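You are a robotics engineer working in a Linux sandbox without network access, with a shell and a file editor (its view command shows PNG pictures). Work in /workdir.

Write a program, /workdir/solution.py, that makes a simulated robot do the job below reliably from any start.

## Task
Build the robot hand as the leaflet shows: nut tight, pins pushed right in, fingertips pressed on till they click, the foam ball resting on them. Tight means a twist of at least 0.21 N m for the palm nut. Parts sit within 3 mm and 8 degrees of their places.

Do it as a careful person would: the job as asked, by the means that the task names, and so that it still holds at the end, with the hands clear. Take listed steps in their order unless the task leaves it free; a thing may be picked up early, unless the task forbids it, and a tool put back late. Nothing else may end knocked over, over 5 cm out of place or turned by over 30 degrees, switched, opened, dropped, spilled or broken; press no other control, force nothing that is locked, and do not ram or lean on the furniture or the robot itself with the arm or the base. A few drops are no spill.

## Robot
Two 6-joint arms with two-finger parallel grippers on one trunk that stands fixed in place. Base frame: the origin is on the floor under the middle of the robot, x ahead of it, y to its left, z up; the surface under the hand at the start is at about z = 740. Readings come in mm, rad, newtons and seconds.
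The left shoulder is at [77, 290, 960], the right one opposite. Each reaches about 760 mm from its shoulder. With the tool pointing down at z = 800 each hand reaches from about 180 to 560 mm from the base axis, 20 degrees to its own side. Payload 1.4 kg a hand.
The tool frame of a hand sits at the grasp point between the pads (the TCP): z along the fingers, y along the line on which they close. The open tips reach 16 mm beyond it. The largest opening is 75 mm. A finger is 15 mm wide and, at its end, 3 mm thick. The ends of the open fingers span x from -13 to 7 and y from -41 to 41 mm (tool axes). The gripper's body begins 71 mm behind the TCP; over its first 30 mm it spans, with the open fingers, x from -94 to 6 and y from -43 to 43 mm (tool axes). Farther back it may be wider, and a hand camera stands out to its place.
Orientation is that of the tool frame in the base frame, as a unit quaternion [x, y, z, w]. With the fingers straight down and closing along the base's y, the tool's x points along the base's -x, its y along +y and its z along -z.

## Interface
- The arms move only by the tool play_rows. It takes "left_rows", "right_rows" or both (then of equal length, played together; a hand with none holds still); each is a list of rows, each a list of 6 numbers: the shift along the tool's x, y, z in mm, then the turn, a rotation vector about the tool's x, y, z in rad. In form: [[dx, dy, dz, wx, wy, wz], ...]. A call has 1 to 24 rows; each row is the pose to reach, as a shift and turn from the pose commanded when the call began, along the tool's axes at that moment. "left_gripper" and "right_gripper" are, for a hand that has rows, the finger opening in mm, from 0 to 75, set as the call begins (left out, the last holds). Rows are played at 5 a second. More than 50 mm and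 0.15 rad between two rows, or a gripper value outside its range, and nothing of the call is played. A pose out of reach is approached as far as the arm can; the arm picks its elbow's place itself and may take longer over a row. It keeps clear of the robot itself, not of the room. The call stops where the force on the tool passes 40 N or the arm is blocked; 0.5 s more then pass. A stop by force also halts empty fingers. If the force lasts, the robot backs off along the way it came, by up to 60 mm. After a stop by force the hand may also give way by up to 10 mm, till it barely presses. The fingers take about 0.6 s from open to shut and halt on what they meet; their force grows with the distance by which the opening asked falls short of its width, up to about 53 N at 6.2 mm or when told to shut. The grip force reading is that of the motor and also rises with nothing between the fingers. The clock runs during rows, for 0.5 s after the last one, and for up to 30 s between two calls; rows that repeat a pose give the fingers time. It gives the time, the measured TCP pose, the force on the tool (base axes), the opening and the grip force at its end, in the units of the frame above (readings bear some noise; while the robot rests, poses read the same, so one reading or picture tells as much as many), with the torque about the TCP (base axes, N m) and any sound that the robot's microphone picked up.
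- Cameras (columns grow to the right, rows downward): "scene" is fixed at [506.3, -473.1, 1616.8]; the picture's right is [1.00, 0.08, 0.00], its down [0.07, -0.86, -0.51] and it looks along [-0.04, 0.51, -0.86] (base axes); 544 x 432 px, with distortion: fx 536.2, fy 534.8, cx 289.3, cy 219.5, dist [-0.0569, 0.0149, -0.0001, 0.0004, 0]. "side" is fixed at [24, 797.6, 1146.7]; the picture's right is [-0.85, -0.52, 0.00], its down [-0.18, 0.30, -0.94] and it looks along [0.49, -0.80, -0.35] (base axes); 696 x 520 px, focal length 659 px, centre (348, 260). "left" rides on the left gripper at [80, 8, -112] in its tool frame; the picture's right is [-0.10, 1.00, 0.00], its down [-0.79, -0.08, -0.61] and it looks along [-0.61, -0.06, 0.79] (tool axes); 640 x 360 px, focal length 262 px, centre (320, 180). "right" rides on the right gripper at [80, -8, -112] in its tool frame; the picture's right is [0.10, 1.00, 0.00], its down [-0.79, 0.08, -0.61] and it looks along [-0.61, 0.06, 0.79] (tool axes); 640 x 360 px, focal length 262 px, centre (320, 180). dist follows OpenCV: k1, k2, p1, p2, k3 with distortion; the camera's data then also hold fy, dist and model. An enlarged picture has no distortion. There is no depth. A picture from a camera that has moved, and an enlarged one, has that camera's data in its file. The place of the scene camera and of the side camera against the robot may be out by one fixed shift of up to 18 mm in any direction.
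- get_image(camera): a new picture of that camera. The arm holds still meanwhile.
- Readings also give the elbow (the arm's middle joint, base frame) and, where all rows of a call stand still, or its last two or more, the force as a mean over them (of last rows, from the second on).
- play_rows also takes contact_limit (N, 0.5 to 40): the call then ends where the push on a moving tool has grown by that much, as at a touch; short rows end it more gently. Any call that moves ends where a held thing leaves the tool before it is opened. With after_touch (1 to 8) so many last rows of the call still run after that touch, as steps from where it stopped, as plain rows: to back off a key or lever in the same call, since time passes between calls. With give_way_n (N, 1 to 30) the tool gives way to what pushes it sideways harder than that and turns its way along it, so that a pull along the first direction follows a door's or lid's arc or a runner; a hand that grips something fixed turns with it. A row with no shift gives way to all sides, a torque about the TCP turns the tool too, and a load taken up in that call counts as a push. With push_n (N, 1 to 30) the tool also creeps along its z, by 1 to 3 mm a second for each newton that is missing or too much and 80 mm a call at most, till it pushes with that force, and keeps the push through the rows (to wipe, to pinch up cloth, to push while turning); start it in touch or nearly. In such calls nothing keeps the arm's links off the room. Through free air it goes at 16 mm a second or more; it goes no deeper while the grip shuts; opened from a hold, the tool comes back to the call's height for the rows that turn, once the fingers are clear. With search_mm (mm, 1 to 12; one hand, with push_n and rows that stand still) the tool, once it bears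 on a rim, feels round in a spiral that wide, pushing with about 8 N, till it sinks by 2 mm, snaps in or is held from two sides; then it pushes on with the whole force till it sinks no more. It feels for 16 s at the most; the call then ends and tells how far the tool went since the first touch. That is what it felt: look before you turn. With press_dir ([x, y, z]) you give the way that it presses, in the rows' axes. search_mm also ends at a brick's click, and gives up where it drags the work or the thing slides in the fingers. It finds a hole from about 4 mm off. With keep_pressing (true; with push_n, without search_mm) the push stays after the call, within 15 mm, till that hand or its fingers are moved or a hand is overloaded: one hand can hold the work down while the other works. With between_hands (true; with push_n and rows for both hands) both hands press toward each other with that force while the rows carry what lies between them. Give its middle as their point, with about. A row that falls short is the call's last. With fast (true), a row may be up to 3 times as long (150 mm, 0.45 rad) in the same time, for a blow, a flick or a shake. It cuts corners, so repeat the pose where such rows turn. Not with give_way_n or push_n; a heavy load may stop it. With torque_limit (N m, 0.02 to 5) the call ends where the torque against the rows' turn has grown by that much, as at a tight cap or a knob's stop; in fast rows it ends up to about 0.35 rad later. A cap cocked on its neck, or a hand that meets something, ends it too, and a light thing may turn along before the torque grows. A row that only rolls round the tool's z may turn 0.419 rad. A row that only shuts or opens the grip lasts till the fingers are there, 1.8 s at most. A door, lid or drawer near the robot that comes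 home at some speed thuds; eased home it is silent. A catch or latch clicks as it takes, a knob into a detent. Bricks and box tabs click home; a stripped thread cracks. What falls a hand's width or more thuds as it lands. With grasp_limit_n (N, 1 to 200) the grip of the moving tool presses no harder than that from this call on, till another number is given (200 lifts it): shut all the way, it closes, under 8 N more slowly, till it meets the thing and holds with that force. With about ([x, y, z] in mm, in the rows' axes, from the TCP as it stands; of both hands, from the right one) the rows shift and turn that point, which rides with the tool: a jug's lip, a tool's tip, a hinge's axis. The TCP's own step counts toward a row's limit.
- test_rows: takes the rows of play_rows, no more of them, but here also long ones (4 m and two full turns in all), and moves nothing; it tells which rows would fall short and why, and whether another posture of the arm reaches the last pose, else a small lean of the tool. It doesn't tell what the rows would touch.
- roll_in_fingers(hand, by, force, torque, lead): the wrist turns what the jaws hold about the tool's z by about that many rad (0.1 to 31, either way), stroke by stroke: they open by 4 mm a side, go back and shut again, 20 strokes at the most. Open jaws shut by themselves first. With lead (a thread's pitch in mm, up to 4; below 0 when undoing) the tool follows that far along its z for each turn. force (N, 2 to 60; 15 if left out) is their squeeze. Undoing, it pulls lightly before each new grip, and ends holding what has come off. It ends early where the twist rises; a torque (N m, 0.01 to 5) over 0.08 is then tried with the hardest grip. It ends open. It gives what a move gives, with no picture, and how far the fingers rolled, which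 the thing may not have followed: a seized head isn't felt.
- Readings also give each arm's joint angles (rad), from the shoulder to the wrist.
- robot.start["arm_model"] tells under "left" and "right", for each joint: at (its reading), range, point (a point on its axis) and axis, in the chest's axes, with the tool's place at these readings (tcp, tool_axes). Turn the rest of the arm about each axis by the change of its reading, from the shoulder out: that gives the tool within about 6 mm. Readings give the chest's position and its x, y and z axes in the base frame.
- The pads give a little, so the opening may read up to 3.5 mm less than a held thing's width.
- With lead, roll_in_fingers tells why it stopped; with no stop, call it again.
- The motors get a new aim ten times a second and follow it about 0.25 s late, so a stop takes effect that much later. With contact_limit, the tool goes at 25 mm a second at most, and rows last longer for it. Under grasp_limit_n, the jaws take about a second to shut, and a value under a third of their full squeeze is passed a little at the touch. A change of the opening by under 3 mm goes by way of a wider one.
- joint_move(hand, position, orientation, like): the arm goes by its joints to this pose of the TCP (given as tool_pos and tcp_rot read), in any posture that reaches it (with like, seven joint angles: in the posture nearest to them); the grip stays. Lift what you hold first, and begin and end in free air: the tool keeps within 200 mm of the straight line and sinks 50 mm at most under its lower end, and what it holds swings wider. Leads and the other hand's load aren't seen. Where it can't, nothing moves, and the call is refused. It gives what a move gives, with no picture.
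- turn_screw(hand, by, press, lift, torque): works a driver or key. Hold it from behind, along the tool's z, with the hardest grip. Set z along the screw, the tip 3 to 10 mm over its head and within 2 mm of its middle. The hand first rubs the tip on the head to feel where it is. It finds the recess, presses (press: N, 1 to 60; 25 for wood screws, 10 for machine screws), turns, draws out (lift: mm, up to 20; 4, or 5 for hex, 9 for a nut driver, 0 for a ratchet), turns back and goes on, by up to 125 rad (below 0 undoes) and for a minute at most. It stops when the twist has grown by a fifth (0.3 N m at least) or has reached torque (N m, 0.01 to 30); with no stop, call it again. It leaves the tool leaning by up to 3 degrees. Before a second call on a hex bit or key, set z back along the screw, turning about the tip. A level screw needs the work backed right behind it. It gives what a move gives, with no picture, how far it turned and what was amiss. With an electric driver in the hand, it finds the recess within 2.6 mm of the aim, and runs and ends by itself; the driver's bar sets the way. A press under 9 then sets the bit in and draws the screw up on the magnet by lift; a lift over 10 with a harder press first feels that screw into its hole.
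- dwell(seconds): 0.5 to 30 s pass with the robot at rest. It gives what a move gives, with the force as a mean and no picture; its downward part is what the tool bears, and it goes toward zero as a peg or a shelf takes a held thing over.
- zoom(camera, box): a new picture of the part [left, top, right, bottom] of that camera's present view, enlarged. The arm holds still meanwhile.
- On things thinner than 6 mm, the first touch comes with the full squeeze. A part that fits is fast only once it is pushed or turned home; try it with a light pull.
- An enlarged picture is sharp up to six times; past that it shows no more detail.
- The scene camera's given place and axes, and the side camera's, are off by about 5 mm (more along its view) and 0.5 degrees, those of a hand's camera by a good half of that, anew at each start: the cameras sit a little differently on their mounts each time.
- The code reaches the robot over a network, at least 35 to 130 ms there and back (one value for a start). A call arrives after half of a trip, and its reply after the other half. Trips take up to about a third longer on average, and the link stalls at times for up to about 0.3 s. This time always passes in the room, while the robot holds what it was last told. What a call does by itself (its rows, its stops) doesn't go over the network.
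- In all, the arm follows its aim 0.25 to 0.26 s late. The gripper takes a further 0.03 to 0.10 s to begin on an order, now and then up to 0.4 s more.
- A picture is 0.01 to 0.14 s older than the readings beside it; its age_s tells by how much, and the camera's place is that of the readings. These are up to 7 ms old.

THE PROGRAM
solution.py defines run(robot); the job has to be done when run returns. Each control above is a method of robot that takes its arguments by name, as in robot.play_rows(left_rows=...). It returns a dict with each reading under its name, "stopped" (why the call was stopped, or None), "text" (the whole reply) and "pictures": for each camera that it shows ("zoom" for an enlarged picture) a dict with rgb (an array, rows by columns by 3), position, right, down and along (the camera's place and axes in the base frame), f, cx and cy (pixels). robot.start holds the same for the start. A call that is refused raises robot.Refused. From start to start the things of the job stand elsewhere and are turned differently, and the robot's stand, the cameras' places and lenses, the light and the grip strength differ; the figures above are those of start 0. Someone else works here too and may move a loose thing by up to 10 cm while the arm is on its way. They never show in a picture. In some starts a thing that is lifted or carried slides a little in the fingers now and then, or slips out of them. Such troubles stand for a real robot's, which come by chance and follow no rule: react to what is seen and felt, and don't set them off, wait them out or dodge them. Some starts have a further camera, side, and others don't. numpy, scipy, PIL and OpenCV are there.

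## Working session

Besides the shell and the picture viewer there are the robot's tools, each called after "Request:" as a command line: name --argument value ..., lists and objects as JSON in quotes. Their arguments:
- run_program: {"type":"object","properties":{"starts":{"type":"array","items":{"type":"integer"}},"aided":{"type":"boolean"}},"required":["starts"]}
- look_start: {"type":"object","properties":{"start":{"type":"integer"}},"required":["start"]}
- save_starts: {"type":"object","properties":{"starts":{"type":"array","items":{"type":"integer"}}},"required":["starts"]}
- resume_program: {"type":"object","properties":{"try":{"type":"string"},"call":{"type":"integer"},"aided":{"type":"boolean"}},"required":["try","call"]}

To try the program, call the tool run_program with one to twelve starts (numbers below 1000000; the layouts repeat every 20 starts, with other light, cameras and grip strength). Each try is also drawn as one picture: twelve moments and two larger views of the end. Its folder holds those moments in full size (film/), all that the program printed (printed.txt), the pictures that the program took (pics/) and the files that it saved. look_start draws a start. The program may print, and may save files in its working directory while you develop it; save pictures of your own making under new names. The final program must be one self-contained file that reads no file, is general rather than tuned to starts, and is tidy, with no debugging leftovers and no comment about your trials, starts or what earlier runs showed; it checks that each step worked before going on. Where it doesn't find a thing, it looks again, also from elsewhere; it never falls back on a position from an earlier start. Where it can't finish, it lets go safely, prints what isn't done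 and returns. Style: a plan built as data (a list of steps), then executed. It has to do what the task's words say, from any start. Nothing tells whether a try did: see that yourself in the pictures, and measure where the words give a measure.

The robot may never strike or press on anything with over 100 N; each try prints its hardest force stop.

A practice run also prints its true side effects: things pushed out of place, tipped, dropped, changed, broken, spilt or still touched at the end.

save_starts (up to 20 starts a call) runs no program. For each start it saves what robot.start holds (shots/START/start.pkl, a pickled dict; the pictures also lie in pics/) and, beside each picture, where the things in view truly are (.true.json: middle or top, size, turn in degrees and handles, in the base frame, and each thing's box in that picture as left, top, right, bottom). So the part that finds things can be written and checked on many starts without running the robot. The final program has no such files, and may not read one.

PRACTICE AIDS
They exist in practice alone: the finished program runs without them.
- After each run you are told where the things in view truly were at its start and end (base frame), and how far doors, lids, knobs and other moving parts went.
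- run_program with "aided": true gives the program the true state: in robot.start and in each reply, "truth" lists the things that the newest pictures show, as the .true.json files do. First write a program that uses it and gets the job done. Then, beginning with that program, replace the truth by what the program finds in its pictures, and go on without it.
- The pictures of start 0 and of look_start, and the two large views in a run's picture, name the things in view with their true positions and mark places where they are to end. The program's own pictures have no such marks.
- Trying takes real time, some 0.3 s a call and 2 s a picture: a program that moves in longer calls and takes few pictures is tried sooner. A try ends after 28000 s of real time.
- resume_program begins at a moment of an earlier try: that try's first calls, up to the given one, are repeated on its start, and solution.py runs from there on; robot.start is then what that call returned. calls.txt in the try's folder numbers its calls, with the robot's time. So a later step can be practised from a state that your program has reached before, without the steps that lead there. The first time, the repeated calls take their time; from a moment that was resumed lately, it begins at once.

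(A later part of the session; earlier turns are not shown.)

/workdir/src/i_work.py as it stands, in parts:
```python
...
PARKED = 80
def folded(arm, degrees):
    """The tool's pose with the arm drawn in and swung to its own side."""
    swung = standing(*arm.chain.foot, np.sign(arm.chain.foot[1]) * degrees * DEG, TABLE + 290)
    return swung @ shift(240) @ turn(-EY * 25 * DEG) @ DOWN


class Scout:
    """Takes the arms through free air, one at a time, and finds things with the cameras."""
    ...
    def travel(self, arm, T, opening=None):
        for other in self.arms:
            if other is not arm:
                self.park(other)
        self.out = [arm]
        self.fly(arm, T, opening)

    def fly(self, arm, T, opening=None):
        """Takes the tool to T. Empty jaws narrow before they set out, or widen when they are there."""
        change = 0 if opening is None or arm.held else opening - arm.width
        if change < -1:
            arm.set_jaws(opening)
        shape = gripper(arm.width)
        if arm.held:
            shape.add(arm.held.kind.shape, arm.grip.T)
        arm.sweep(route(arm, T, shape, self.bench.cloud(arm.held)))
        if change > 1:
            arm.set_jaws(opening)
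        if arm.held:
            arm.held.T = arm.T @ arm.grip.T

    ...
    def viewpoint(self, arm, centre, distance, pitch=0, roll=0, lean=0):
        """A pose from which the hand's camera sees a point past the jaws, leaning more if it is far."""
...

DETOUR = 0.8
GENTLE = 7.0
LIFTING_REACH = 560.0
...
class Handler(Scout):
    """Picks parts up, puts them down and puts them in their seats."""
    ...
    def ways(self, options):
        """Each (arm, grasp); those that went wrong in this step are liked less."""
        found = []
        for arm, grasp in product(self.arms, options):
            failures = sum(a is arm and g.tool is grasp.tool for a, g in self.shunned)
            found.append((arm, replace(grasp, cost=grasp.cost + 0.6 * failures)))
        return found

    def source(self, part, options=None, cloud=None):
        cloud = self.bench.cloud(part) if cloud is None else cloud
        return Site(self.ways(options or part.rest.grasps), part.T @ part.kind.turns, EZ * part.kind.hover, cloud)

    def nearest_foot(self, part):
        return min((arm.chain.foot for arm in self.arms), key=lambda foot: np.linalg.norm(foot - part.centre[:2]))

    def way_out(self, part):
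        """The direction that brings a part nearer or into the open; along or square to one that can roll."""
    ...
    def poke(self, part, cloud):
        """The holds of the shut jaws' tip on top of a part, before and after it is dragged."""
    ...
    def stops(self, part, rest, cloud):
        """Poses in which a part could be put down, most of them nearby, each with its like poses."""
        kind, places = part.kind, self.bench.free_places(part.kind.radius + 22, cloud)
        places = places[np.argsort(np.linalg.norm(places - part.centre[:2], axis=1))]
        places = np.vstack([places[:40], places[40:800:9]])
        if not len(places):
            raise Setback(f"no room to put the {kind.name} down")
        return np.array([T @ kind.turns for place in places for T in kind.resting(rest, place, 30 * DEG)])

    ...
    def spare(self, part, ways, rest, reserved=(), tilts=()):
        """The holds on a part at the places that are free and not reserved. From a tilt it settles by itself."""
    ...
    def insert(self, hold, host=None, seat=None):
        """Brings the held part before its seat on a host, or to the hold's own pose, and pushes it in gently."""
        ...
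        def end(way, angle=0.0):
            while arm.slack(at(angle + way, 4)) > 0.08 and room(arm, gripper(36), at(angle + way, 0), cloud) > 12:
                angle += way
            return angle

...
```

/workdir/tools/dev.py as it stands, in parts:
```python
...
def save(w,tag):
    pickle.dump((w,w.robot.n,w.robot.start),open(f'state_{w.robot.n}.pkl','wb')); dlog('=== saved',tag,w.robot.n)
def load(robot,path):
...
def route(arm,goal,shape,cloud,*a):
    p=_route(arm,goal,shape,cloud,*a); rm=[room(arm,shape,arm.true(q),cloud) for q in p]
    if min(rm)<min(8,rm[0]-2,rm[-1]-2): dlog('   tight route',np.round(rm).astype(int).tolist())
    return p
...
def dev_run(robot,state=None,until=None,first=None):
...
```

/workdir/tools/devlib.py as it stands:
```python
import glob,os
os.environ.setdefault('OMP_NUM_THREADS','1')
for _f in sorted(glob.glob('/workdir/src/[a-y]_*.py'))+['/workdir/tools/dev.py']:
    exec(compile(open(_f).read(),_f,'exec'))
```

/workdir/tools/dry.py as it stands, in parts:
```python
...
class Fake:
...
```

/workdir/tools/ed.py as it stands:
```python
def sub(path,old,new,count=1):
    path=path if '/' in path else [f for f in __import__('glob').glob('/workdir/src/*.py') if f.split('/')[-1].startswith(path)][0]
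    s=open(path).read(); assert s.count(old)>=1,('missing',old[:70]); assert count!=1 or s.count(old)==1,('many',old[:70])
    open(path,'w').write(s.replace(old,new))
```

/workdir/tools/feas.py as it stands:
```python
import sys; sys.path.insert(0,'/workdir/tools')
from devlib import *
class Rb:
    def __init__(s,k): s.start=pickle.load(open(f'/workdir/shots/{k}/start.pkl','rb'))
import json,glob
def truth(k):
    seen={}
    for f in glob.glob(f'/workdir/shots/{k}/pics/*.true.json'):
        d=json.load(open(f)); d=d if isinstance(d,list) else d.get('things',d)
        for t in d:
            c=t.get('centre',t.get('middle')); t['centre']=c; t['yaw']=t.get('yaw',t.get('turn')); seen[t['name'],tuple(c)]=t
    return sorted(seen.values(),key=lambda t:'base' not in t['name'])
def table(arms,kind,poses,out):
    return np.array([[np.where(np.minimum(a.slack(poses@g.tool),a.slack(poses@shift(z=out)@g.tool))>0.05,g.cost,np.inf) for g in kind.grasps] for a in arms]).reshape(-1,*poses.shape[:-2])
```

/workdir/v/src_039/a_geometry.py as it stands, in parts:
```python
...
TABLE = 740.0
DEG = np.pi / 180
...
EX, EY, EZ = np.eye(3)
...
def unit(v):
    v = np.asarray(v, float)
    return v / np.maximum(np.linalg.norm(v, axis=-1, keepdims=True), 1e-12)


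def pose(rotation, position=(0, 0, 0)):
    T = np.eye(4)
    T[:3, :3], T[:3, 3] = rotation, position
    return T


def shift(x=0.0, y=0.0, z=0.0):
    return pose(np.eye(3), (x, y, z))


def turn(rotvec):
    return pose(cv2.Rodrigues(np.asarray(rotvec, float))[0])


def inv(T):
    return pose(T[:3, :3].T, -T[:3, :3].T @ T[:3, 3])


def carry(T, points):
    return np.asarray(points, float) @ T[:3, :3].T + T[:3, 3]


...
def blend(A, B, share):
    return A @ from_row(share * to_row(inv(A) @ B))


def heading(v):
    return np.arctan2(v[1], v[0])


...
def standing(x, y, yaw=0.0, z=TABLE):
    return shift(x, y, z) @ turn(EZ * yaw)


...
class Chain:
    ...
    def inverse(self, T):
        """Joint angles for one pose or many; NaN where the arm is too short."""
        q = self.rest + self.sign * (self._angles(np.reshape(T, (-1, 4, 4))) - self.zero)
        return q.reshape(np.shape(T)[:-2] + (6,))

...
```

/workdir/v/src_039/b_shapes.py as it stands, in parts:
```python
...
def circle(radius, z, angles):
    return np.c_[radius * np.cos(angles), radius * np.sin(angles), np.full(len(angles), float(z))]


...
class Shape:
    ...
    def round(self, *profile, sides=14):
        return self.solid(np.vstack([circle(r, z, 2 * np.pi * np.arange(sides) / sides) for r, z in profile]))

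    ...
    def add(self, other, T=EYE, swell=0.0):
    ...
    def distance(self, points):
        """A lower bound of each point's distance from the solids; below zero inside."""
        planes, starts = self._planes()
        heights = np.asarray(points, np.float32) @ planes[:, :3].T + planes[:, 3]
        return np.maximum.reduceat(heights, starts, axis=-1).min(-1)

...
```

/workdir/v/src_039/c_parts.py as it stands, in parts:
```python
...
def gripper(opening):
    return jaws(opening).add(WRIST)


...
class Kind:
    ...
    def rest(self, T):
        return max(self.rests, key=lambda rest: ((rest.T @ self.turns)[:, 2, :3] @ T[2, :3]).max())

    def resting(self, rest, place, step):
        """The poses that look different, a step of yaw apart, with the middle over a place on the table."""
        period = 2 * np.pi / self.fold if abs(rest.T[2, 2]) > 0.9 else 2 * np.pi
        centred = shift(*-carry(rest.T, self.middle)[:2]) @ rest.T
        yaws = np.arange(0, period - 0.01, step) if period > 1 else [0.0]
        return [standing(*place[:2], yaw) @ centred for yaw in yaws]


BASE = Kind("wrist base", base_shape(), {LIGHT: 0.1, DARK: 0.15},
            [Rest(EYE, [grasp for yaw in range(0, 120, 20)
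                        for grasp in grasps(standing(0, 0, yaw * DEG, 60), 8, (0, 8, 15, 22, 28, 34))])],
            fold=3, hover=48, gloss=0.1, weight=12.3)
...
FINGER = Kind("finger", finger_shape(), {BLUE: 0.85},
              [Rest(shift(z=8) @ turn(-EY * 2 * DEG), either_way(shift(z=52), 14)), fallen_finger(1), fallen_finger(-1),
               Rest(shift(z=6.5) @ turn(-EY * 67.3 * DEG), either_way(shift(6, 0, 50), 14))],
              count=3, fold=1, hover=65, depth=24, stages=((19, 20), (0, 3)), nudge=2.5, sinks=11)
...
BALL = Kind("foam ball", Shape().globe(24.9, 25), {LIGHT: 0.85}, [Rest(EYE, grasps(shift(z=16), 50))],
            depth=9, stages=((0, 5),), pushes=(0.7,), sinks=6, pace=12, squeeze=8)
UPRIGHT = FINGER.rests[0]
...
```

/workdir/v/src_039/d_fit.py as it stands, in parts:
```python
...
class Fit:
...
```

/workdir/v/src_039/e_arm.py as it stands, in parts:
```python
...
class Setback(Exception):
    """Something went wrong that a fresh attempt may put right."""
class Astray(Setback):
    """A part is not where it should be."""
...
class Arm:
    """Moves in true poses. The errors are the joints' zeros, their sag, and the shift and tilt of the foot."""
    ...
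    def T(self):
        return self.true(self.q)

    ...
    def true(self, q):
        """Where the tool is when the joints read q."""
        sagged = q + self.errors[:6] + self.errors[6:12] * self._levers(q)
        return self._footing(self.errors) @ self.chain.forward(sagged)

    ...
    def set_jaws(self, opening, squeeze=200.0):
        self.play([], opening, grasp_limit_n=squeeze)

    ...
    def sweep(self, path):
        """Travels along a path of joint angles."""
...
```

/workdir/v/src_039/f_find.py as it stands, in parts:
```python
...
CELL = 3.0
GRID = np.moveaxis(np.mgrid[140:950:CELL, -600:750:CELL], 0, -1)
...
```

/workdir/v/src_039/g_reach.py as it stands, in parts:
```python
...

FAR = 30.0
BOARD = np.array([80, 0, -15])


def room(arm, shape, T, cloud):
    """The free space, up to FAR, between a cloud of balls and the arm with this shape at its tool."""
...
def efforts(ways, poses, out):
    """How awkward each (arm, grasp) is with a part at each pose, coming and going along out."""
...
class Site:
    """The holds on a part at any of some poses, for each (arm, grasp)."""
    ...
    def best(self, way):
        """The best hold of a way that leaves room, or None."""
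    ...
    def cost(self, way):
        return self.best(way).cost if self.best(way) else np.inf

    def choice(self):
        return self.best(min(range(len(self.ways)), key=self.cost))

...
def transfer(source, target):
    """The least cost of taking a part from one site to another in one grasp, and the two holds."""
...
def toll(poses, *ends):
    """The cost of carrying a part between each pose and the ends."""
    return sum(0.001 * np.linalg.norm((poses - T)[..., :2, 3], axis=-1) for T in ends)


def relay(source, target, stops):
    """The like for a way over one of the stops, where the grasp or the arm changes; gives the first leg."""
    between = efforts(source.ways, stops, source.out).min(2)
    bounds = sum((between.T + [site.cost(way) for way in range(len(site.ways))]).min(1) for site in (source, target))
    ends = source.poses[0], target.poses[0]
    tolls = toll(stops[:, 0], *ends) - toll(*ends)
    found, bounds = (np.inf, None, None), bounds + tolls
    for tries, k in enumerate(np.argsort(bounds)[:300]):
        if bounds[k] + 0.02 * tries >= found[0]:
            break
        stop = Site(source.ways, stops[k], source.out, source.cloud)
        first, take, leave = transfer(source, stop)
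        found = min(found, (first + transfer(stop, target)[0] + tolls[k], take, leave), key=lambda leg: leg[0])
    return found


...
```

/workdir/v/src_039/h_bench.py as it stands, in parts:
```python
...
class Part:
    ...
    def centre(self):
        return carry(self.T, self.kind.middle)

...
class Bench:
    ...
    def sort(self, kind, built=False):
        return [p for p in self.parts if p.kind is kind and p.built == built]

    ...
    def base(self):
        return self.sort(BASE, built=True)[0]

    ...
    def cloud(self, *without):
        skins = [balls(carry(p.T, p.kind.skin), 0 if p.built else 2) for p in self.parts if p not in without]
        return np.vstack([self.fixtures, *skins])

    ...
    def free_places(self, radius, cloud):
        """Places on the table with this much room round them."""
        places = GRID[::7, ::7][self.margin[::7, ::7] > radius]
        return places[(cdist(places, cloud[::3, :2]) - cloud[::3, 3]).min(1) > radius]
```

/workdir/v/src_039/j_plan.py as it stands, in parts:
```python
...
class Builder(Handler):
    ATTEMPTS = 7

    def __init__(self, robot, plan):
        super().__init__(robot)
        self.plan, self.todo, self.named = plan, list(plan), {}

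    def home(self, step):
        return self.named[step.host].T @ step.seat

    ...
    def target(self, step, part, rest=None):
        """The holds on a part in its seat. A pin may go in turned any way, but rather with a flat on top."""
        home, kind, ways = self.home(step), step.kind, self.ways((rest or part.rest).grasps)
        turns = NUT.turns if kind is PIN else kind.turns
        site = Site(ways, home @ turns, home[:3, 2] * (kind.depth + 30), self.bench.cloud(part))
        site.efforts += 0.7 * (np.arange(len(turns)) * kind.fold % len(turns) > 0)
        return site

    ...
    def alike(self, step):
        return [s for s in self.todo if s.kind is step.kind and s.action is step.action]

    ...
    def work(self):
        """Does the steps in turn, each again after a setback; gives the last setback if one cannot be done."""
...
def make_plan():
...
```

View /tmp/o.png

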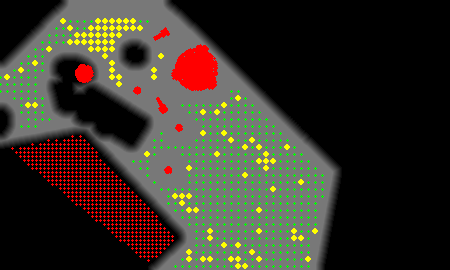

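```bash
cd /workdir && cat > /tmp/e.py <<'E'
import sys; sys.path.insert(0,'tools')
from ed import sub
sub('g_','''def relay(source, target, stops):
    """The like for a way over one of the stops, where the grasp or the arm changes; gives the first leg."""
    between = efforts(source.ways, stops, source.out).min(2)
    bounds = sum((between.T + [site.cost(way) for way in range(len(site.ways))]).min(1) for site in (source, target))
    ends = source.poses[0], target.poses[0]
    tolls = toll(stops[:, 0], *ends) - toll(*ends)
    found, bounds = (np.inf, None, None), bounds + tolls
    for tries, k in enumerate(np.argsort(bounds)[:300]):
        if bounds[k] + 0.02 * tries >= found[0]:
            break
        stop = Site(source.ways, stops[k], source.out, source.cloud)
        first, take, leave = transfer(source, stop)
        found = min(found, (first + transfer(stop, target)[0] + tolls[k], take, leave), key=lambda leg: leg[0])
    return found
''','''def relay(source, target, stops, most=2):
    """The like for a way over the fewest of the stops, where the grasp or the arm changes; gives the first leg."""
    between, site = efforts(source.ways, stops, source.out).min(2), partial(Site, out=source.out, cloud=source.cloud)
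    before, after = ((between.T + [end.cost(way) for way in range(len(end.ways))]).min(1) for end in (source, target))
    ends = source.poses[0], target.poses[0]
    tolls = toll(stops[:, 0], *ends) - toll(*ends)
    found, bounds = (np.inf, None, None), before + after + tolls
    for tries, k in enumerate(np.argsort(bounds)[:300]):
        if bounds[k] + 0.02 * tries >= found[0]:
            break
        stop = site(source.ways, stops[k])
        first, take, leave = transfer(source, stop)
        found = min(found, (first + transfer(stop, target)[0] + tolls[k], take, leave), key=lambda leg: leg[0])
    if np.isinf(found[0]) and most > 1:
        for stop in (site(source.ways, stops[k]) for k in np.argsort(after + tolls)[:100]):
            last = transfer(stop, target)[0]
            if np.isfinite(last):
                first, take, leave = relay(source, stop, stops, most - 1)
                return first + DETOUR + last, take, leave
    return found
''')
sub('g_','FAR = 30.0\n','FAR = 30.0\nDETOUR = 0.8\n')
sub('i_','DETOUR = 0.8\n','')
sub('i_','''        """Poses in which a part could be put down, most of them nearby, each with its like poses."""
        kind, places = part.kind, self.bench.free_places(part.kind.radius + 22, cloud)
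        places = places[np.argsort(np.linalg.norm(places - part.centre[:2], axis=1))]
        places = np.vstack([places[:40], places[40:800:9]])
''','''        """Poses in which a part could be put down, nearby and all over, each with its like poses."""
        kind, places = part.kind, self.bench.free_places(part.kind.radius + 22, cloud)
        places = places[cdist(places, [arm.chain.foot for arm in self.arms]).min(1) < 660]
        nearest = np.argsort(np.linalg.norm(places - part.centre[:2], axis=1))
        places = np.vstack([places[nearest[:40]], places[::len(places) // 100 + 1]])
''')
sub('i_','''        change = 0 if opening is None or arm.held else opening - arm.width
        if change < -1:
            arm.set_jaws(opening)
        shape = gripper(arm.width)
        if arm.held:
            shape.add(arm.held.kind.shape, arm.grip.T)
        arm.sweep(route(arm, T, shape, self.bench.cloud(arm.held)))
''','''        change, cloud = 0 if opening is None or arm.held else opening - arm.width, self.bench.cloud(arm.held)
        if change < -1:
            free = [room(arm, gripper(width), arm.goal, cloud) for width in np.linspace(arm.width, opening, 6)]
            if min(free) < min(free[0], 7):
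                self.fly(arm, folded(arm, PARKED))
            arm.set_jaws(opening)
        shape = gripper(arm.width)
        if arm.held:
            shape.add(arm.held.kind.shape, arm.grip.T)
        arm.sweep(route(arm, T, shape, cloud))
''')
sub('i_','"""Takes the tool to T. Empty jaws narrow before they set out, or widen when they are there."""','"""Takes the tool to T. Empty jaws narrow first, where nothing is between them, or widen on arrival."""')
sub('j_','ATTEMPTS = 7','ATTEMPTS = 9')
E
python3 /tmp/e.py; python3 /tmp/a.py | head -5 | sed 's/np.float64//g'
cat > tools/settles.py <<'E'
import sys,re,glob,numpy as np
from collections import defaultdict
D=defaultdict(list)
for f in sorted(glob.glob(f'/workdir/runs/{sys.argv[1]}_*/dev.txt')):
    for l in open(f):
        m=re.match(r'\s+settle (\w) within (\S+) calls (\d+) gap (\S+) lead (.*)',l)
        if m:
            D[float(m[2])].append((int(m[3]),float(m[4])))
            if float(m[4])>2.5*float(m[2]): print(f.split('/')[-2],l.strip())
for w,v in sorted(D.items()):
    v=np.array(v); print(w,len(v),'calls',np.bincount(v[:,0].astype(int)),'gap',np.percentile(v[:,1],[50,90,99,100]))
E
python3 tools/settles.py 043
```

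```text
allot [ 371.41 -244.22  747.9 ]
[ 455.37 -116.21  747.9 ] 0.0005071146356967782 inf 1.0680290150899305 (1452, 6, 4, 4)
[ 245.48 -117.42  747.9 ] 0.00011287508034990557 inf 1.1141531341281172 (1476, 6, 4, 4)
[ 371.41 -244.22  747.9 ] 0.020854095941178496 inf 2.4226031705165316 (1440, 6, 4, 4)
[('left', 10, (0.0), (0.48)), ('left', 16, (0.07), (0.65))]
0.8 165 calls [ 0 22 40 15 68 13  6  1] gap [0.8 1.6 2.  2. ]
1.2 244 calls [  0  54 100  29  56   3   2] gap [0.9  1.47 2.6  2.8 ]
1.5 265 calls [67 47 68 53 30] gap [1.    1.4   2.408 3.6  ]
2.0 50 calls [ 0 12 28  7  3] gap [1.3   1.9   2.459 2.9  ]
3.0 245 calls [  0 178  63   3   1] gap [1.8 2.7 3.  3. ]
```

```bash
cd /workdir && cat > solution.py <<'E'
import sys,os; sys.path.insert(0,'/workdir/tools')
from devlib import *
def run(robot): dev_run(robot,{'141':'043_start141/state_800.pkl','142':'043_start142/state_813.pkl'}[os.getcwd()[-3:]],until='third pin right in')
E
```

```text
(no output)
```

Request:
resume_program --try "043_start142" --call 813

```text
start 142: the program ran to its end; ended at 1319 s after 90 calls; force stops 0; side effects: none; picture: runs/044_start142/film.png
truly, at the start (base frame, mm): wrist base middle [423.0, 139.0, 787.0], turned -9.0 degrees; palm plate middle [344.0, 365.0, 755.0], turned 69.0 degrees; finger motor middle [512.0, -29.0, 764.0], turned -57.0 degrees; robot finger middle [589.0, -156.0, 795.0], turned -5.0 degrees; knuckle pin middle [389.0, -74.0, 748.0], turned -91.0 degrees; finger motor middle [637.0, 0.0, 764.0], turned -120.0 degrees; robot finger middle [584.0, -216.0, 795.0], turned -5.0 degrees; knuckle pin middle [401.0, -125.0, 748.0], turned -80.0 degrees; finger motor middle [564.0, 465.0, 764.0], turned 179.0 degrees; robot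 finger middle [579.0, -276.0, 795.0], turned -5.0 degrees; knuckle pin middle [323.0, -137.0, 748.0], turned -90.0 degrees; small foam ball middle [476.0, -296.0, 766.0], turned -99.0 degrees; fingertip middle [526.0, 88.0, 750.0], turned 65.0 degrees; fingertip middle [361.0, -4.0, 750.0], turned -97.0 degrees; fingertip middle [522.0, -179.0, 750.0], turned -120.0 degrees; palm nut middle [548.0, 335.0, 747.0], turned -57.0 degrees
truly, at the end (base frame, mm): wrist base middle [368.0, 52.0, 787.0], turned 0.0 degrees; palm plate middle [368.0, 62.0, 827.0], turned 0.0 degrees; finger motor middle [367.0, 74.0, 794.0], turned -73.0 degrees; robot finger middle [368.0, 94.0, 867.0], turned 90.0 degrees; knuckle pin middle [377.0, 104.0, 832.0], turned 90.0 degrees; finger motor middle [387.0, 40.0, 794.0], turned -143.0 degrees; robot finger middle [404.0, 30.0, 867.0], turned -30.0 degrees; knuckle pin middle [409.0, 16.0, 833.0], turned -29.0 degrees; finger motor middle [347.0, 40.0, 794.0], turned -173.0 degrees; robot finger middle [331.0, 30.0, 867.0], turned -150.0 degrees; knuckle pin middle [317.0, 33.0, 832.0], turned -148.0 degrees; small foam ball middle [476.0, -296.0, 766.0], turned -99.0 degrees; fingertip middle [526.0, 88.0, 750.0], turned 65.0 degrees; fingertip middle [451.0, -74.0, 750.0], turned -106.0 degrees; fingertip middle [522.0, -179.0, 750.0], turned -120.0 degrees; palm nut middle [368.0, 52.0, 827.0], turned 175.0 degrees
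put the third pin on the palm plate: the pin had to be dragged within reach
```

```bash
cd /workdir && cat src/[a-y]_*.py > solution.py; cat tools/dry.py
```

```text
"""kinematic dry run of the plan: perfect arm, perfect sight"""
import sys; sys.path.insert(0,'/workdir/tools')
import devlib
from feas import *
class Fake:
    class Refused(Exception): pass
    def __init__(s,k): s.start=Rb(k).start; s.r=dict(s.start); s.n=0; s.rows=0; s.turned=0; s.looks=0; s.cmd={}
    def play_rows(s,**k):
        s.n+=1; r=s.r=dict(s.r); r['stopped']=None; r['text']=r['heard']='click'
        side='left' if 'left_rows' in k else 'right'; s.rows+=len(k[side+'_rows'])
        T=s.cmd[side]=s.cmd.get(side,pose(Rotation.from_quat(r[side+'_tcp_rot']).as_matrix(),r[side+'_tool_pos']))@from_row(np.array(k[side+'_rows'][-1]))
        arm=s.w.arms[side=='right']; q=arm.chain.inverse(T); S=T
        if np.isnan(q).any() or (q<arm.chain.low).any() or (q>arm.chain.high).any(): print('   command out of reach',q.round(2).tolist(),s.w.todo[0].text)
        q0=q
        for _ in range(6): q0=q-arm.strain(q0,arm.load)
        T=arm.chain.forward(q0)
        if gap(S,T)[1]>.2: print('   lag',gap(S,T))
        r[side+'_tcp_rot']=Rotation.from_matrix(T[:3,:3]).as_quat(); r[side+'_tool_pos']=T[:3,3]; r['clock']=s.rows*.2+s.n*.6
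        g=k.get(side+'_gripper')
        if g is not None: r[side+'_grip_width']=g if g else s.w.way[1].width-1
        if 'torque_limit' in k: s.turned+=.14*len(k[side+'_rows'])
        r[side+'_torque']=[0,0,0.6 if s.turned>10 else 0.05]
        return r
def look(self,centre=None,radius=None): self.robot.looks=getattr(self.robot,'looks',0)+1; return Fit(self.T@self.camera,None)
Arm.look=look
Bench.measure=lambda self,arm,view,parts,prior,*a,**k:Fit(prior.T,prior.doubt,.9,100)
Scout.calibrate=lambda s,a:None
def dry(k,verbose=False,bench=None):
    r=Fake(k); w=r.w=Builder(r,make_plan()); w.todo=w.todo[1:]
    w.bench=bench or pickle.load(open(f'/workdir/v/bench_{k}.pkl','rb'))
    w.bench.area=np.ones(GRID.shape[:2],bool)
    devlib.LOGF[0]=sys.stdout if verbose else open(f'/workdir/v/dry_{k}.txt','w')
    w.ATTEMPTS=1
    t0=time.time(); sb=w.work()
    print(k,'left',len(w.todo),'calls',r.n,'looks',r.looks,'t',round(r.r['clock']),'cpu',round(time.time()-t0),flush=True)
    w.robot=None
    for a in w.arms: a.robot=None
    pickle.dump(w,open(f'/workdir/v/end_{k}.pkl','wb'))
    if sb: import traceback; print('   ',' < '.join(f.name for f in traceback.extract_tb(sb.__traceback__)[::-1]))
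if __name__=='__main__':
    for k in sys.argv[1:]: dry(int(k),len(sys.argv)==2)
```

```bash
cd /workdir && cat tools/feas.py | head -20; sed -n '/^class Kind/,/^UPRIGHT/p' src/c_parts.py
```

```text
import sys; sys.path.insert(0,'/workdir/tools')
from devlib import *
class Rb:
    def __init__(s,k): s.start=pickle.load(open(f'/workdir/shots/{k}/start.pkl','rb'))
import json,glob
def truth(k):
    seen={}
    for f in glob.glob(f'/workdir/shots/{k}/pics/*.true.json'):
        d=json.load(open(f)); d=d if isinstance(d,list) else d.get('things',d)
        for t in d:
            c=t.get('centre',t.get('middle')); t['centre']=c; t['yaw']=t.get('yaw',t.get('turn')); seen[t['name'],tuple(c)]=t
    return sorted(seen.values(),key=lambda t:'base' not in t['name'])
def table(arms,kind,poses,out):
    return np.array([[np.where(np.minimum(a.slack(poses@g.tool),a.slack(poses@shift(z=out)@g.tool))>0.05,g.cost,np.inf) for g in kind.grasps] for a in arms]).reshape(-1,*poses.shape[:-2])
class Kind:
    """A sort of part.

    colours: the least share of each; gloss: the share that may mirror the table; fold: its symmetry about z.
    It enters its seat along its own -z and meets it depth mm from home.
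    hover: how far over it the open jaws stop to look; waist: the height about which it looks much the same reversed.
    stages: how far from home it is aimed on its way in, and how far from home it may then still be.
    pushes: the forces (N) that it is pushed in with; nudge: how far the aim is moved after a miss.
    sinks: how far from home it may be let go; pace: how far it is carried in a row.
    rests: the usual one comes first, and each is a quarter turn from the one before.
    """
    name: str
    shape: Shape
    colours: dict
    rests: list
    count: int = 1
    fold: int = 24
    hover: float = 60.0
    waist: float = 0.0
    depth: float = 0.0
    stages: tuple = ()
    pushes: tuple = (2.0, 4.0)
    gloss: float = 0.0
    nudge: float = 1.2
    sinks: float = 4.0
    pace: float = 24.0
    squeeze: float = 200.0
    weight: float = 0.0

    def __post_init__(self):
        points = self.shape.points()
        self.middle = (points.min(0) + points.max(0)) / 2 * (1 if self.fold == 1 else EZ)
        self.radius = np.linalg.norm(points - self.middle, axis=1).max()
        self.turns = np.array([turn(EZ * 2 * np.pi * k / self.fold) for k in range(self.fold)])
        self.skin, self.grasps = self.shape.skin(), self.rests[0].grasps

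    def rest(self, T):
        return max(self.rests, key=lambda rest: ((rest.T @ self.turns)[:, 2, :3] @ T[2, :3]).max())

    def resting(self, rest, place, step):
        """The poses that look different, a step of yaw apart, with the middle over a place on the table."""
        period = 2 * np.pi / self.fold if abs(rest.T[2, 2]) > 0.9 else 2 * np.pi
        centred = shift(*-carry(rest.T, self.middle)[:2]) @ rest.T
        yaws = np.arange(0, period - 0.01, step) if period > 1 else [0.0]
        return [standing(*place[:2], yaw) @ centred for yaw in yaws]


BASE = Kind("wrist base", base_shape(), {LIGHT: 0.1, DARK: 0.15},
            [Rest(EYE, [grasp for yaw in range(0, 120, 20)
                        for grasp in grasps(standing(0, 0, yaw * DEG, 60), 8, (0, 8, 15, 22, 28, 34))])],
            fold=3, hover=48, gloss=0.1, weight=12.3)
MOTOR = Kind("motor", motor_shape(), {LIGHT: 0.01, DARK: 0, BLUE: 0.04},
             [Rest(EYE, grasps(shift(z=21), 26) + grasps(shift(z=29), 26, (56,), dislike=2)),
              fallen(shift(z=13) @ FLAT, shift(-29, 0, 5.5), 26)],
             count=3, waist=21, depth=17, stages=((12, 13), (0, 3)), gloss=0.25, weight=1)
PLATE = Kind("palm plate", plate_shape(), {LIGHT: 0.4}, [Rest(EYE, either_way(shift(53, 0, 11) @ QUARTER, 28))],
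             fold=3, depth=21, stages=((15, 17), (0, 3)), gloss=0.3, weight=2)
NUT = Kind("palm nut", nut_shape(), {BRASS: 0.6},
           [Rest(EYE, grasps(shift(z=3), 28)), fallen(shift(z=14) @ FLAT, shift(-10.5, 0, 6.5), 28),
            fallen(shift(z=13.7) @ DOWN, shift(z=2), 28)],
           hover=45, waist=8.45, depth=13, stages=((4, 9.5),), sinks=10.5)
FINGER = Kind("finger", finger_shape(), {BLUE: 0.85},
              [Rest(shift(z=8) @ turn(-EY * 2 * DEG), either_way(shift(z=52), 14)), fallen_finger(1), fallen_finger(-1),
               Rest(shift(z=6.5) @ turn(-EY * 67.3 * DEG), either_way(shift(6, 0, 50), 14))],
              count=3, fold=1, hover=65, depth=24, stages=((19, 20), (0, 3)), nudge=2.5, sinks=11)
PIN = Kind("pin", pin_shape(), {RED: 0.4},
           [fallen(shift(z=7.9) @ FLAT, shift(-9, 0, 2.4), 18.1, dislike=4),
            fallen(shift(z=15.9) @ DOWN, shift(z=2), 18.1)],
           count=3, fold=6, hover=40, depth=27, stages=((23, 23.5), (14, 16), (0, 8)), pushes=(1.2, 2.8), sinks=9)
TIP = Kind("fingertip", Shape().lathe((8, 0), (8, 12.3)).globe(8, 12.3).rings((8, 0)), {ORANGE: 0.6},
           [Rest(EYE, grasps(shift(z=3), 16)), fallen(shift(z=8) @ FLAT, shift(-10.5, 0, 2), 16)],
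           count=3, hover=45, waist=9.5, depth=9, stages=((4, 6),))
BALL = Kind("foam ball", Shape().globe(24.9, 25), {LIGHT: 0.85}, [Rest(EYE, grasps(shift(z=16), 50))],
            depth=9, stages=((0, 5),), pushes=(0.7,), sinks=6, pace=12, squeeze=8)
UPRIGHT = FINGER.rests[0]
```

```bash
cd /workdir && cat > tools/fuzz.py <<'E'
"""kinematic runs from saved states with parts moved and dropped at random; reports failures and collisions"""
import sys; sys.path.insert(0,'/workdir/tools')
from dry import *
import traceback,io,contextlib
G={}
def plausible(w,part,T):
    pts=carry(T,part.kind.skin); c=carry(T,part.kind.middle)
    i=np.round((c[:2]-GRID[0,0])/CELL).astype(int)
    if (i<0).any() or (i>=GRID.shape[:2]).any() or w.bench.margin[tuple(i)]<part.kind.radius: return False
    if np.linalg.norm(pts[:,:2]-w.bench.base.T[:2,3],axis=1).min()<56 and part.kind is not BASE: return False
    return cdist(pts,w.bench.cloud(part)[:,:3]).min()>6
def sight(self,arm,part,known=None):
    rng=G['rng']; G['target']=part
    if not known and part.rest is not UPRIGHT and part.kind not in (BASE,BALL) and rng.random()<G['move']:
        for _ in range(20):
            a=rng.uniform(0,7); c=part.centre
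            T=shift(*(c+rng.uniform(30,100)*np.array([np.cos(a),np.sin(a),0])))@turn(EZ*rng.uniform(-.5,.5))@shift(*-c)@part.T
            if plausible(self,part,T) and np.linalg.norm(self.nearest_foot(part)-T[:2,3])<700:
                part.T=T; G['events'].append(f'move {part.kind.name} {part.centre[:2].round()}'); raise Astray('moved',part)
    return Fit(part.T,np.eye(6),.9,100)
Scout.sight=sight
def muster(self,kinds,near=None):
    lost=[p for p in G['parts'] if p not in self.bench.parts]
    if lost and near is not None:
        for arm in self.out:
            T=self.viewpoint(arm,np.r_[near[:2],TABLE],400 if arm.held else 340)
            if T is not None:
                with suppress(Setback): self.travel(arm,T,75)
    for p in lost: p.T=G['true'].pop(p,p.T)
    self.bench.parts=list(G['parts'])
Scout.muster=muster
_drag=Handler.drag
def drag(self,part,hold,end):
    way=unit((end.T-hold.T)[:3,3]); G['events'].append(f'drag {part.kind.name}')
    try: _drag(self,part,hold,end)
    except Astray as e:
        if 'dragged' in str(e): part.T=shift(*way*G['rng'].uniform(25,50))@part.T
        raise
Handler.drag=drag
_sweep=Arm.sweep
def sweep(self,path):
    rng,w,part=G['rng'],G['w'],self.held
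    if part and part.kind is not BASE and rng.random()<G['drop']:
        cut=rng.integers(1,len(path)); c=self.true(path[cut-1])[:2,3]
        for _ in range(30):
            rests=[r for r in part.kind.rests if r is not UPRIGHT]
            T=standing(*(c+rng.normal(0,35,2)),rng.uniform(0,7))@inv(standing(0,0,0))@part.kind.resting(rests[rng.integers(len(rests))],(0,0),7)[0]
            if plausible(w,part,T):
                _sweep(self,path[:cut]); self.width=self.robot.r[self.side+'_grip_width']=0; G['true'][part]=T
                G['events'].append(f'drop {part.kind.name} rest {part.kind.rests.index(part.kind.rest(T))} {T[:2,3].round()}'); raise Setback('dropped')
    _sweep(self,path)
Arm.sweep=sweep
_play=Fake.play_rows
def play_rows(s,**k):
    side='left' if 'left_rows' in k else 'right'; arm=s.w.arms[side=='right']; T0,w0=arm.T,arm.width
    r=_play(s,**k); stack=[f.name for f in traceback.extract_stack()[::-1]]
    if k.get(side+'_gripper')==0 and 'fly' in stack: r[side+'_grip_width']=0
    w1=r[side+'_grip_width']; T1=arm.true(arm.chain.inverse(pose(Rotation.from_quat(r[side+'_tcp_rot']).as_matrix(),r[side+'_tool_pos'])))
    skip=[arm.held,G.get('target') if 'sweep' not in stack else None]
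    if w1<47 and 'clamp' in stack or 'screw' in stack: skip+=s.w.bench.built
    for p in s.w.bench.parts:
        if p in skip or p in G['true'] or np.linalg.norm(p.centre-T1[:3,3])>330: continue
        cl=carry(p.T,p.kind.skin)
        for sh in (1,) if 'sweep' in stack else (.33,.66,1):
            d=gripper(w0+(w1-w0)*sh).distance(carry(inv(blend(T0,T1,sh)),cl)).min()
            if d<-1.2: G['hits'].setdefault((p.kind.name,'<'.join(n for n in stack[2:8] if n not in('g','follow'))),round(d,1))
    return r
Fake.play_rows=play_rows
def fuzz(seed,verbose=False):
    rng=np.random.default_rng(seed)
    runs=sorted(glob.glob('/workdir/runs/0[234][9043]_start*/state_*.pkl')); runs=[f for f in runs if f.split('/')[-2][:3] in('029','030','034','043')]
    class R: start=None; Refused=Exception
    while True:
        f=runs[rng.integers(len(runs))]
        try: w=load(R,f[len('/workdir/runs/'):])
        except Exception: continue
        if 3<len(w.todo)<len(w.plan)-4: break
    r=Fake.__new__(Fake); r.start=w.robot.start; r.r=dict(max((a.reply for a in w.arms),key=lambda x:x['clock'])); r.n=r.rows=r.turned=r.looks=0; r.w=w; w.robot=r
    for a in w.arms: a.robot=r; a.sent=a.read; a.halted=False
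    r.cmd={a.side:a.sent for a in w.arms}
    G.update(rng=rng,w=w,parts=list(w.bench.parts),true={},events=[],hits={},move=.2,drop=.1,target=None)
    devlib.LOGF[0]=sys.stdout if verbose else open(os.devnull,'w')
    w.todo=list(w.todo)[:5]; out=io.StringIO(); t0=time.process_time()
    with contextlib.redirect_stdout(sys.stdout if verbose else out): sb=w.work()
    odd=[l for l in out.getvalue().split('\n') if l and not l.endswith(('moved','dropped','within reach'))]
    print(seed,f[14:-4],'FAIL' if w.todo else 'ok',round(time.process_time()-t0),len(G['events']),*([G['events'][-4:],sorted(set(odd)),G['hits']] if w.todo or odd or G['hits'] else []),flush=True)
    if w.todo: print('   ',' < '.join(f.name for f in traceback.extract_tb(sb.__traceback__)[::-1]),flush=True)
    return w
if __name__=='__main__':
    os.makedirs('/tmp/fz',exist_ok=True); os.chdir('/tmp/fz')
    if len(sys.argv)==2: fuzz(int(sys.argv[1]),True)
    else:
        for k in range(int(sys.argv[1]),int(sys.argv[2])): fuzz(k)
E
timeout 280 python3 tools/fuzz.py 0 8 2>&1 | sed 's/np.float64//g' | cut -c1-400 & timeout 280 python3 tools/fuzz.py 8 16 2>&1 | sed 's/np.float64//g'| cut -c1-400; wait
```

```text
8 034_start90/state_679 ok 10 0
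9 030_start79/state_378 FAIL 10 0 [] ['number the sockets: shape mismatch: indexing arrays could not be broadcast together with shapes (3,) (2,) '] {}
    <genexpr> < allot < number_sockets < work
10 043_start141/state_800 ok 33 1
11 029_start62/state_347 ok 16 1
12 034_start83/state_904 ok 44 2
13 043_start146/state_533 FAIL 23 0 [] ['put the first pin on the palm plate: shape mismatch: indexing arrays could not be broadcast together with shapes (3,) (2,) '] {}
    <genexpr> < allot < mount < work
14 029_start63/state_639 FAIL 13 0 [] ['put the first pin on the palm plate: shape mismatch: indexing arrays could not be broadcast together with shapes (3,) (2,) '] {}
    <genexpr> < allot < mount < work
15 034_start90/state_205 ok 36 4
0 043_start144/state_876 ok 46 4
1 034_start72/state_515 ok 19 0
2 043_start144/state_559 FAIL 21 0 [] ['put the first pin on the palm plate: shape mismatch: indexing arrays could not be broadcast together with shapes (3,) (2,) '] {}
    <genexpr> < allot < mount < work
3 043_start143/state_380 ok 10 0
4 034_start90/state_819 ok 61 2
5 043_start143/state_185 ok 27 3
6 034_start77/state_307 FAIL 8 0 [] ['number the sockets: shape mismatch: indexing arrays could not be broadcast together with shapes (3,) (2,) '] {}
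    <genexpr> < allot < number_sockets < work
7 034_start85/state_306 FAIL 10 0 [] ['number the sockets: shape mismatch: indexing arrays could not be broadcast together with shapes (3,) (2,) '] {}
    <genexpr> < allot < number_sockets < work
```

```bash
cd /workdir && python3 - <<'E'
s=open('tools/fuzz.py').read()
s=s.replace("w.todo=list(w.todo)[:5];","todo=list(w.todo); kinds={s.kind for s in todo[:3]}|({FINGER} if any('sockets' in s.text for s in todo[:3]) else set()); w.todo=todo[:max(i for i,s in enumerate(todo) if s.kind in kinds-{None})+1];")
s=s.replace("move=.2,drop=.1","move=.25,drop=.12")
open('tools/fuzz.py','w').write(s)
E
(timeout 500 python3 tools/fuzz.py 20 200 > /tmp/fz_a.txt 2>&1 & timeout 500 python3 tools/fuzz.py 200 400 > /tmp/fz_b.txt 2>&1; wait); cat /tmp/fz_[ab].txt | wc -l; cat /tmp/fz_[ab].txt | grep -E "FAIL|\[| < " | sed 's/np.float64//g' | cut -c1-420
```

```text
28
22 043_start141/state_578 FAIL 35 3 ['drop finger rest 2 [ 389. -126.]', 'drag finger', 'drag finger'] ['put the second finger on the palm plate: no grasp takes the finger to its place'] {}
    fetch < mount < lodge < mount_finger < work
23 029_start57/state_772 FAIL 35 4 ['move pin [ 254. -206.]', 'move pin [ 272. -266.]', 'drop pin rest 0 [ 326. -229.]', 'drop pin rest 0 [268. -99.]'] ['put the third pin on the palm plate: no hand gets at the pin'] {}
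    unblock < fetch < mount < work
200 029_start57/state_855 FAIL 96 4 ['drop fingertip rest 0 [ 429. -137.]', 'drop fingertip rest 1 [300.  34.]', 'drop fingertip rest 1 [ 490. -152.]', 'move fingertip [ 340. -159.]'] ['put the third fingertip on the third finger: no hand gets at the fingertip'] {}
    unblock < fetch < put_aside < stand_up < mount < work
203 030_start69/state_280 FAIL 72 7 ['move palm nut [499. 138.]', 'move palm nut [464. 228.]', 'move palm nut [482. 158.]', 'drop finger rest 1 [477. 183.]'] ['put the first finger on the palm plate: no grasp takes the finger to its place'] {}
    fetch < mount < lodge < mount_finger < work
```

```bash
cd /workdir && python3 - <<'E'
s=open('tools/fuzz.py').read()
s=s.replace("    return w\n","""    if w.todo:
        w.robot=None
        for a in w.arms: a.robot=None
        w.plan=None; w.todo=[s.text for s in w.todo]; pickle.dump(w,open(f'/tmp/fz/fail_{seed}.pkl','wb'))
    return w
def failed(seed):
    w=pickle.load(open(f'/tmp/fz/fail_{seed}.pkl','rb')); w.plan=make_plan(); w.todo=[s for s in w.plan if s.text in w.todo]; return w
def draw(w,k=1.0):
    b=w.bench; im=cv2.resize(np.uint8(np.dstack([np.clip(b.margin*4,0,70)]*3)),None,fx=CELL*k,fy=CELL*k)
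    px=lambda p:(int((p[1]-GRID[0,0,1])*k),int((p[0]-GRID[0,0,0])*k))
    for c in b.fixtures: cv2.circle(im,px(c),2,(160,160,160),-1)
    for p in b.parts:
        for c in carry(p.T,p.kind.skin): cv2.circle(im,px(c),1,(0,160,255) if p.built else (255,80,0) if p.rest is p.kind.rests[0] else (255,255,0),-1)
    return im[:int(600*k),int(200*k):int(1000*k)][::-1,::-1]
""")
open('tools/fuzz.py','w').write(s)
E
(python3 tools/fuzz.py 22 24 | cut -c1-60; python3 tools/fuzz.py 203 204| cut -c1-60) & python3 tools/fuzz.py 200 201 | cut -c1-60; wait
cat > /tmp/a.py <<'E'
import sys; sys.path.insert(0,'/workdir/tools')
from fuzz import *
ims=[]
for k in (23,200,22,203):
    w=failed(k); ims.append(draw(w,.7)); print(k,w.bench.base.T[:2,3],w.bench.board,[(p.centre,round(heading(p.T[:3,2])/DEG),p.kind.rests.index(p.rest)) for p in w.bench.sort(w.todo[0].kind)])
Image.fromarray(np.vstack([np.hstack(ims[:2]),np.hstack(ims[2:])])).save('/tmp/o.png')
E
python3 /tmp/a.py
```

```text
22 043_start141/state_578 FAIL 37 3 ['drop finger rest 2 [ 3
    fetch < mount < lodge < mount_finger < work
23 029_start57/state_772 FAIL 36 4 ['move pin [ 254. -206.]'
    unblock < fetch < mount < work
200 029_start57/state_855 FAIL 98 4 ['drop fingertip rest 0 
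    unblock < fetch < put_aside < stand_up < mount < work
203 030_start69/state_280 FAIL 75 7 ['move palm nut [499. 13
    fetch < mount < lodge < mount_finger < work
23 [346.9 -17. ] [140.    0.1 904.1] [(array([ 274. , -101.3,  747.9]), 161, 0)]
200 [346.4 -15.8] [140.    0.1 904.1] [(array([291. ,  39.3, 748. ]), 150, 1)]
22 [349.1  -9.9] [139.9   0.  904.2] [(array([456.5, -74.2, 747.2]), -33, 2), (array([ 478.7, -256.2,  795.3]), 136, 0)]
203 [392.9 157. ] [140.    0.  904.1] [(array([565.3,  39.6, 796.1]), -177, 0), (array([564.9, -20.3, 796.2]), -169, 0), (array([474.2, 134.7, 747.2]), -83, 1)]
```

View /tmp/o.png

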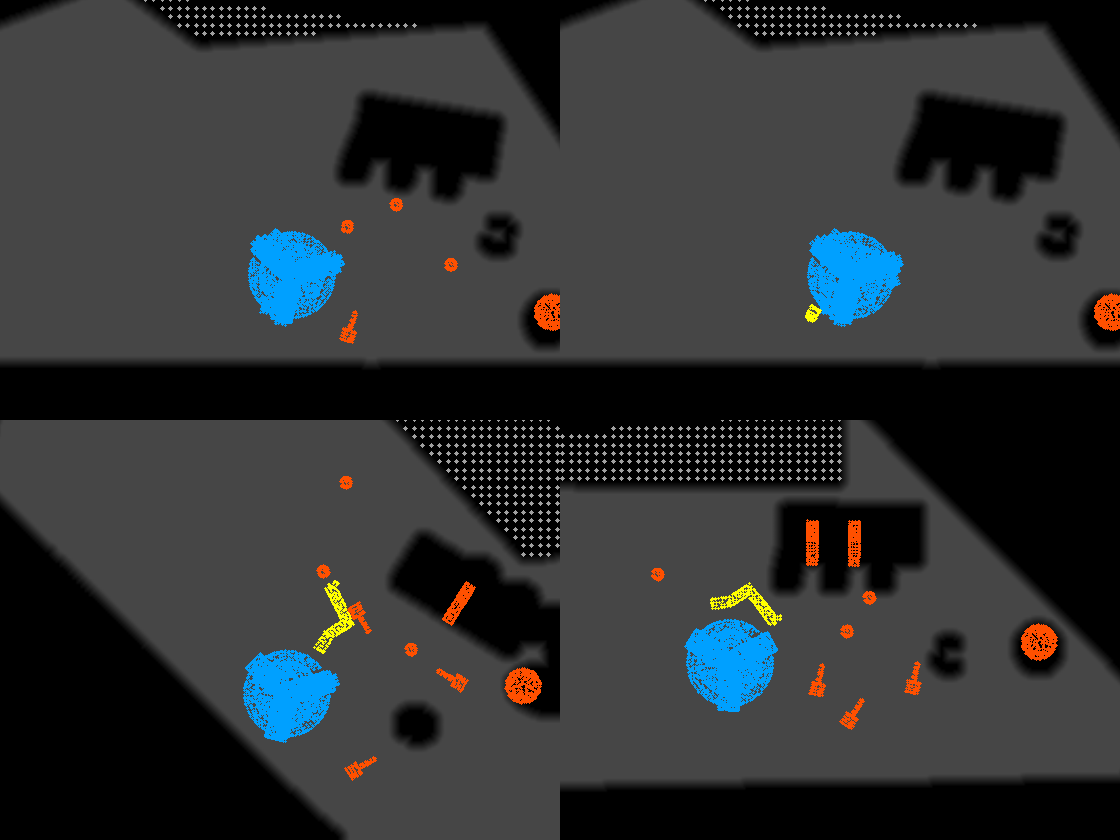

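```bash
cd /workdir && sed -n '/^def fallen_finger/,/^@data/p' src/c_parts.py; cat > /tmp/a.py <<'E'
import sys; sys.path.insert(0,'/workdir/tools')
from fuzz import *
np.set_printoptions(precision=2)
for k in (23,200):
    w=failed(k); part=w.bench.sort(w.todo[0].kind)[0]; cloud=w.bench.cloud(part)
    print(k,'way',w.way_out(part))
    for a in range(0,360,45):
        w.way_out=lambda p:turn(EZ*a*DEG)[:3,0]
        h=w.poke(part,cloud); print('  ',a,h[0] and (h[0].arm.side,round(h[0].cost,2),round(h[1].cost,2)))
for k in (22,203):
    w=failed(k); part=[p for p in w.bench.sort(FINGER) if p.rest is not UPRIGHT][0]
    for s in w.alike(w.todo[0]):
        print(k,s.text,round(heading(w.home(s)[:3,0])/DEG),[(lambda c:c and round(c.cost,2))(w.target(s,part,r).choice()) for r in FINGER.rests])
    print('  turn to',[round(transfer(w.source(part),w.spare(part,w.ways(part.rest.grasps),r))[0],2) for r in FINGER.rests[1:]],[bool(w.spare(part,w.ways(part.rest.grasps),r).choice()) for r in FINGER.rests[1:]])
E
python3 /tmp/a.py | sed 's/np.float64//g'
```

```text
def fallen_finger(side):
    """A finger on its flat side is taken by the middle link."""
    flat = turn(EX * side * 90 * DEG)
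    place = shift(5, 0, 37) @ turn(-EY * 65 * DEG) @ inv(flat) @ shift(z=-5)
    options = grasps(place, 13.5, (-52, -44, -33, -22, -11, 11, 33))
    options += grasps(place @ shift(-2) @ turn(EZ * np.pi), 13.5, (-11, 11, 33))
    return Rest(shift(z=7.2) @ flat, [replace(grasp, cost=0, skew=True) for grasp in options])


@dataclass(eq=False)
23 way [ 0.95 -0.32  0.  ]
   0 None
   45 None
   90 None
   135 None
   180 None
   225 ('left', (0.09), (0.53))
   270 ('left', (0.07), (0.07))
   315 ('left', (0.71), (0.07))
200 way [0.51 0.86 0.  ]
   0 None
   45 None
   90 None
   135 None
   180 None
   225 None
   270 None
   315 None
22 put the second finger on the palm plate 46 [(0.07), (0.67), None, (0.07)]
22 put the third finger on the palm plate 166 [(0.03), (0.7), (0.74), (0.03)]
  turn to [inf, (0.42), inf] [False, True, True]
203 put the first finger on the palm plate 178 [(0.0), (0.62), None, (0.01)]
203 put the second finger on the palm plate -62 [(0.03), None, (0.52), (0.03)]
203 put the third finger on the palm plate 58 [(0.04), (0.75), None, (0.04)]
  turn to [(0.36), inf, inf] [True, False, True]
```

```bash
cd /workdir && cat > /tmp/a.py <<'E'
import sys; sys.path.insert(0,'/workdir/tools')
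from fuzz import *
np.set_printoptions(precision=2)
L=(-52, -44, -33, -22, -11, 11, 33,'r-11','r11','r33')*2
for k in (22,203):
    w=failed(k); part=[p for p in w.bench.sort(FINGER) if p.rest is not UPRIGHT][0]
    src=w.source(part); sp=w.spare(part,src.ways,part.rest)
    show=lambda t:[(t.ways[i][0].side[0],L[i],round(t.cost(i),2)) for i in range(20) if t.best(i)]
    print(k,'source',show(src)); print('  spare',show(sp))
    for s in w.alike(w.todo[0]):
        t=w.target(s,part); print('  ',s.text,show(t),relay(src,t,w.stops(part,part.rest,src.cloud))[0])
E
python3 /tmp/a.py | sed 's/np.float64//g'
```

```text
22 source [('r', -11, (0.1)), ('r', 'r33', (0.61))]
  spare [('l', -33, (0.22)), ('l', -22, (0.19)), ('l', -11, (0.18)), ('l', 11, (0.1)), ('l', 33, (0.12)), ('l', 'r-11', (0.21)), ('l', 'r11', (0.15)), ('l', 'r33', (0.16)), ('r', -33, (0.34)), ('r', -22, (0.32)), ('r', -11, (0.33)), ('r', 11, (0.45)), ('r', 33, (0.12)), ('r', 'r-11', (0.24)), ('r', 'r11', (0.44)), ('r', 'r33', (0.18))]
   put the second finger on the palm plate [] inf
   put the third finger on the palm plate [('l', -52, (0.74)), ('l', -44, (0.87))] inf
203 source [('l', 11, (0.31))]
  spare [('l', -33, (0.19)), ('l', -22, (0.14)), ('l', -11, (0.13)), ('l', 11, (0.05)), ('l', 33, (0.07)), ('l', 'r-11', (0.09)), ('l', 'r11', (0.09)), ('l', 'r33', (0.09)), ('r', -33, (0.49)), ('r', -22, (0.47)), ('r', -11, (0.44)), ('r', 11, (0.47)), ('r', 33, (0.23)), ('r', 'r-11', (0.44)), ('r', 'r11', (0.45)), ('r', 'r33', (0.18))]
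   put the first finger on the palm plate [('r', -52, (0.68)), ('r', -44, (0.62)), ('r', -33, (0.69)), ('r', -22, (0.62)), ('r', -11, (0.62))] inf
   put the second finger on the palm plate [] inf
   put the third finger on the palm plate [('l', -52, (0.75)), ('l', -44, (0.76)), ('l', -33, (0.9))] 1.535096699660794
```

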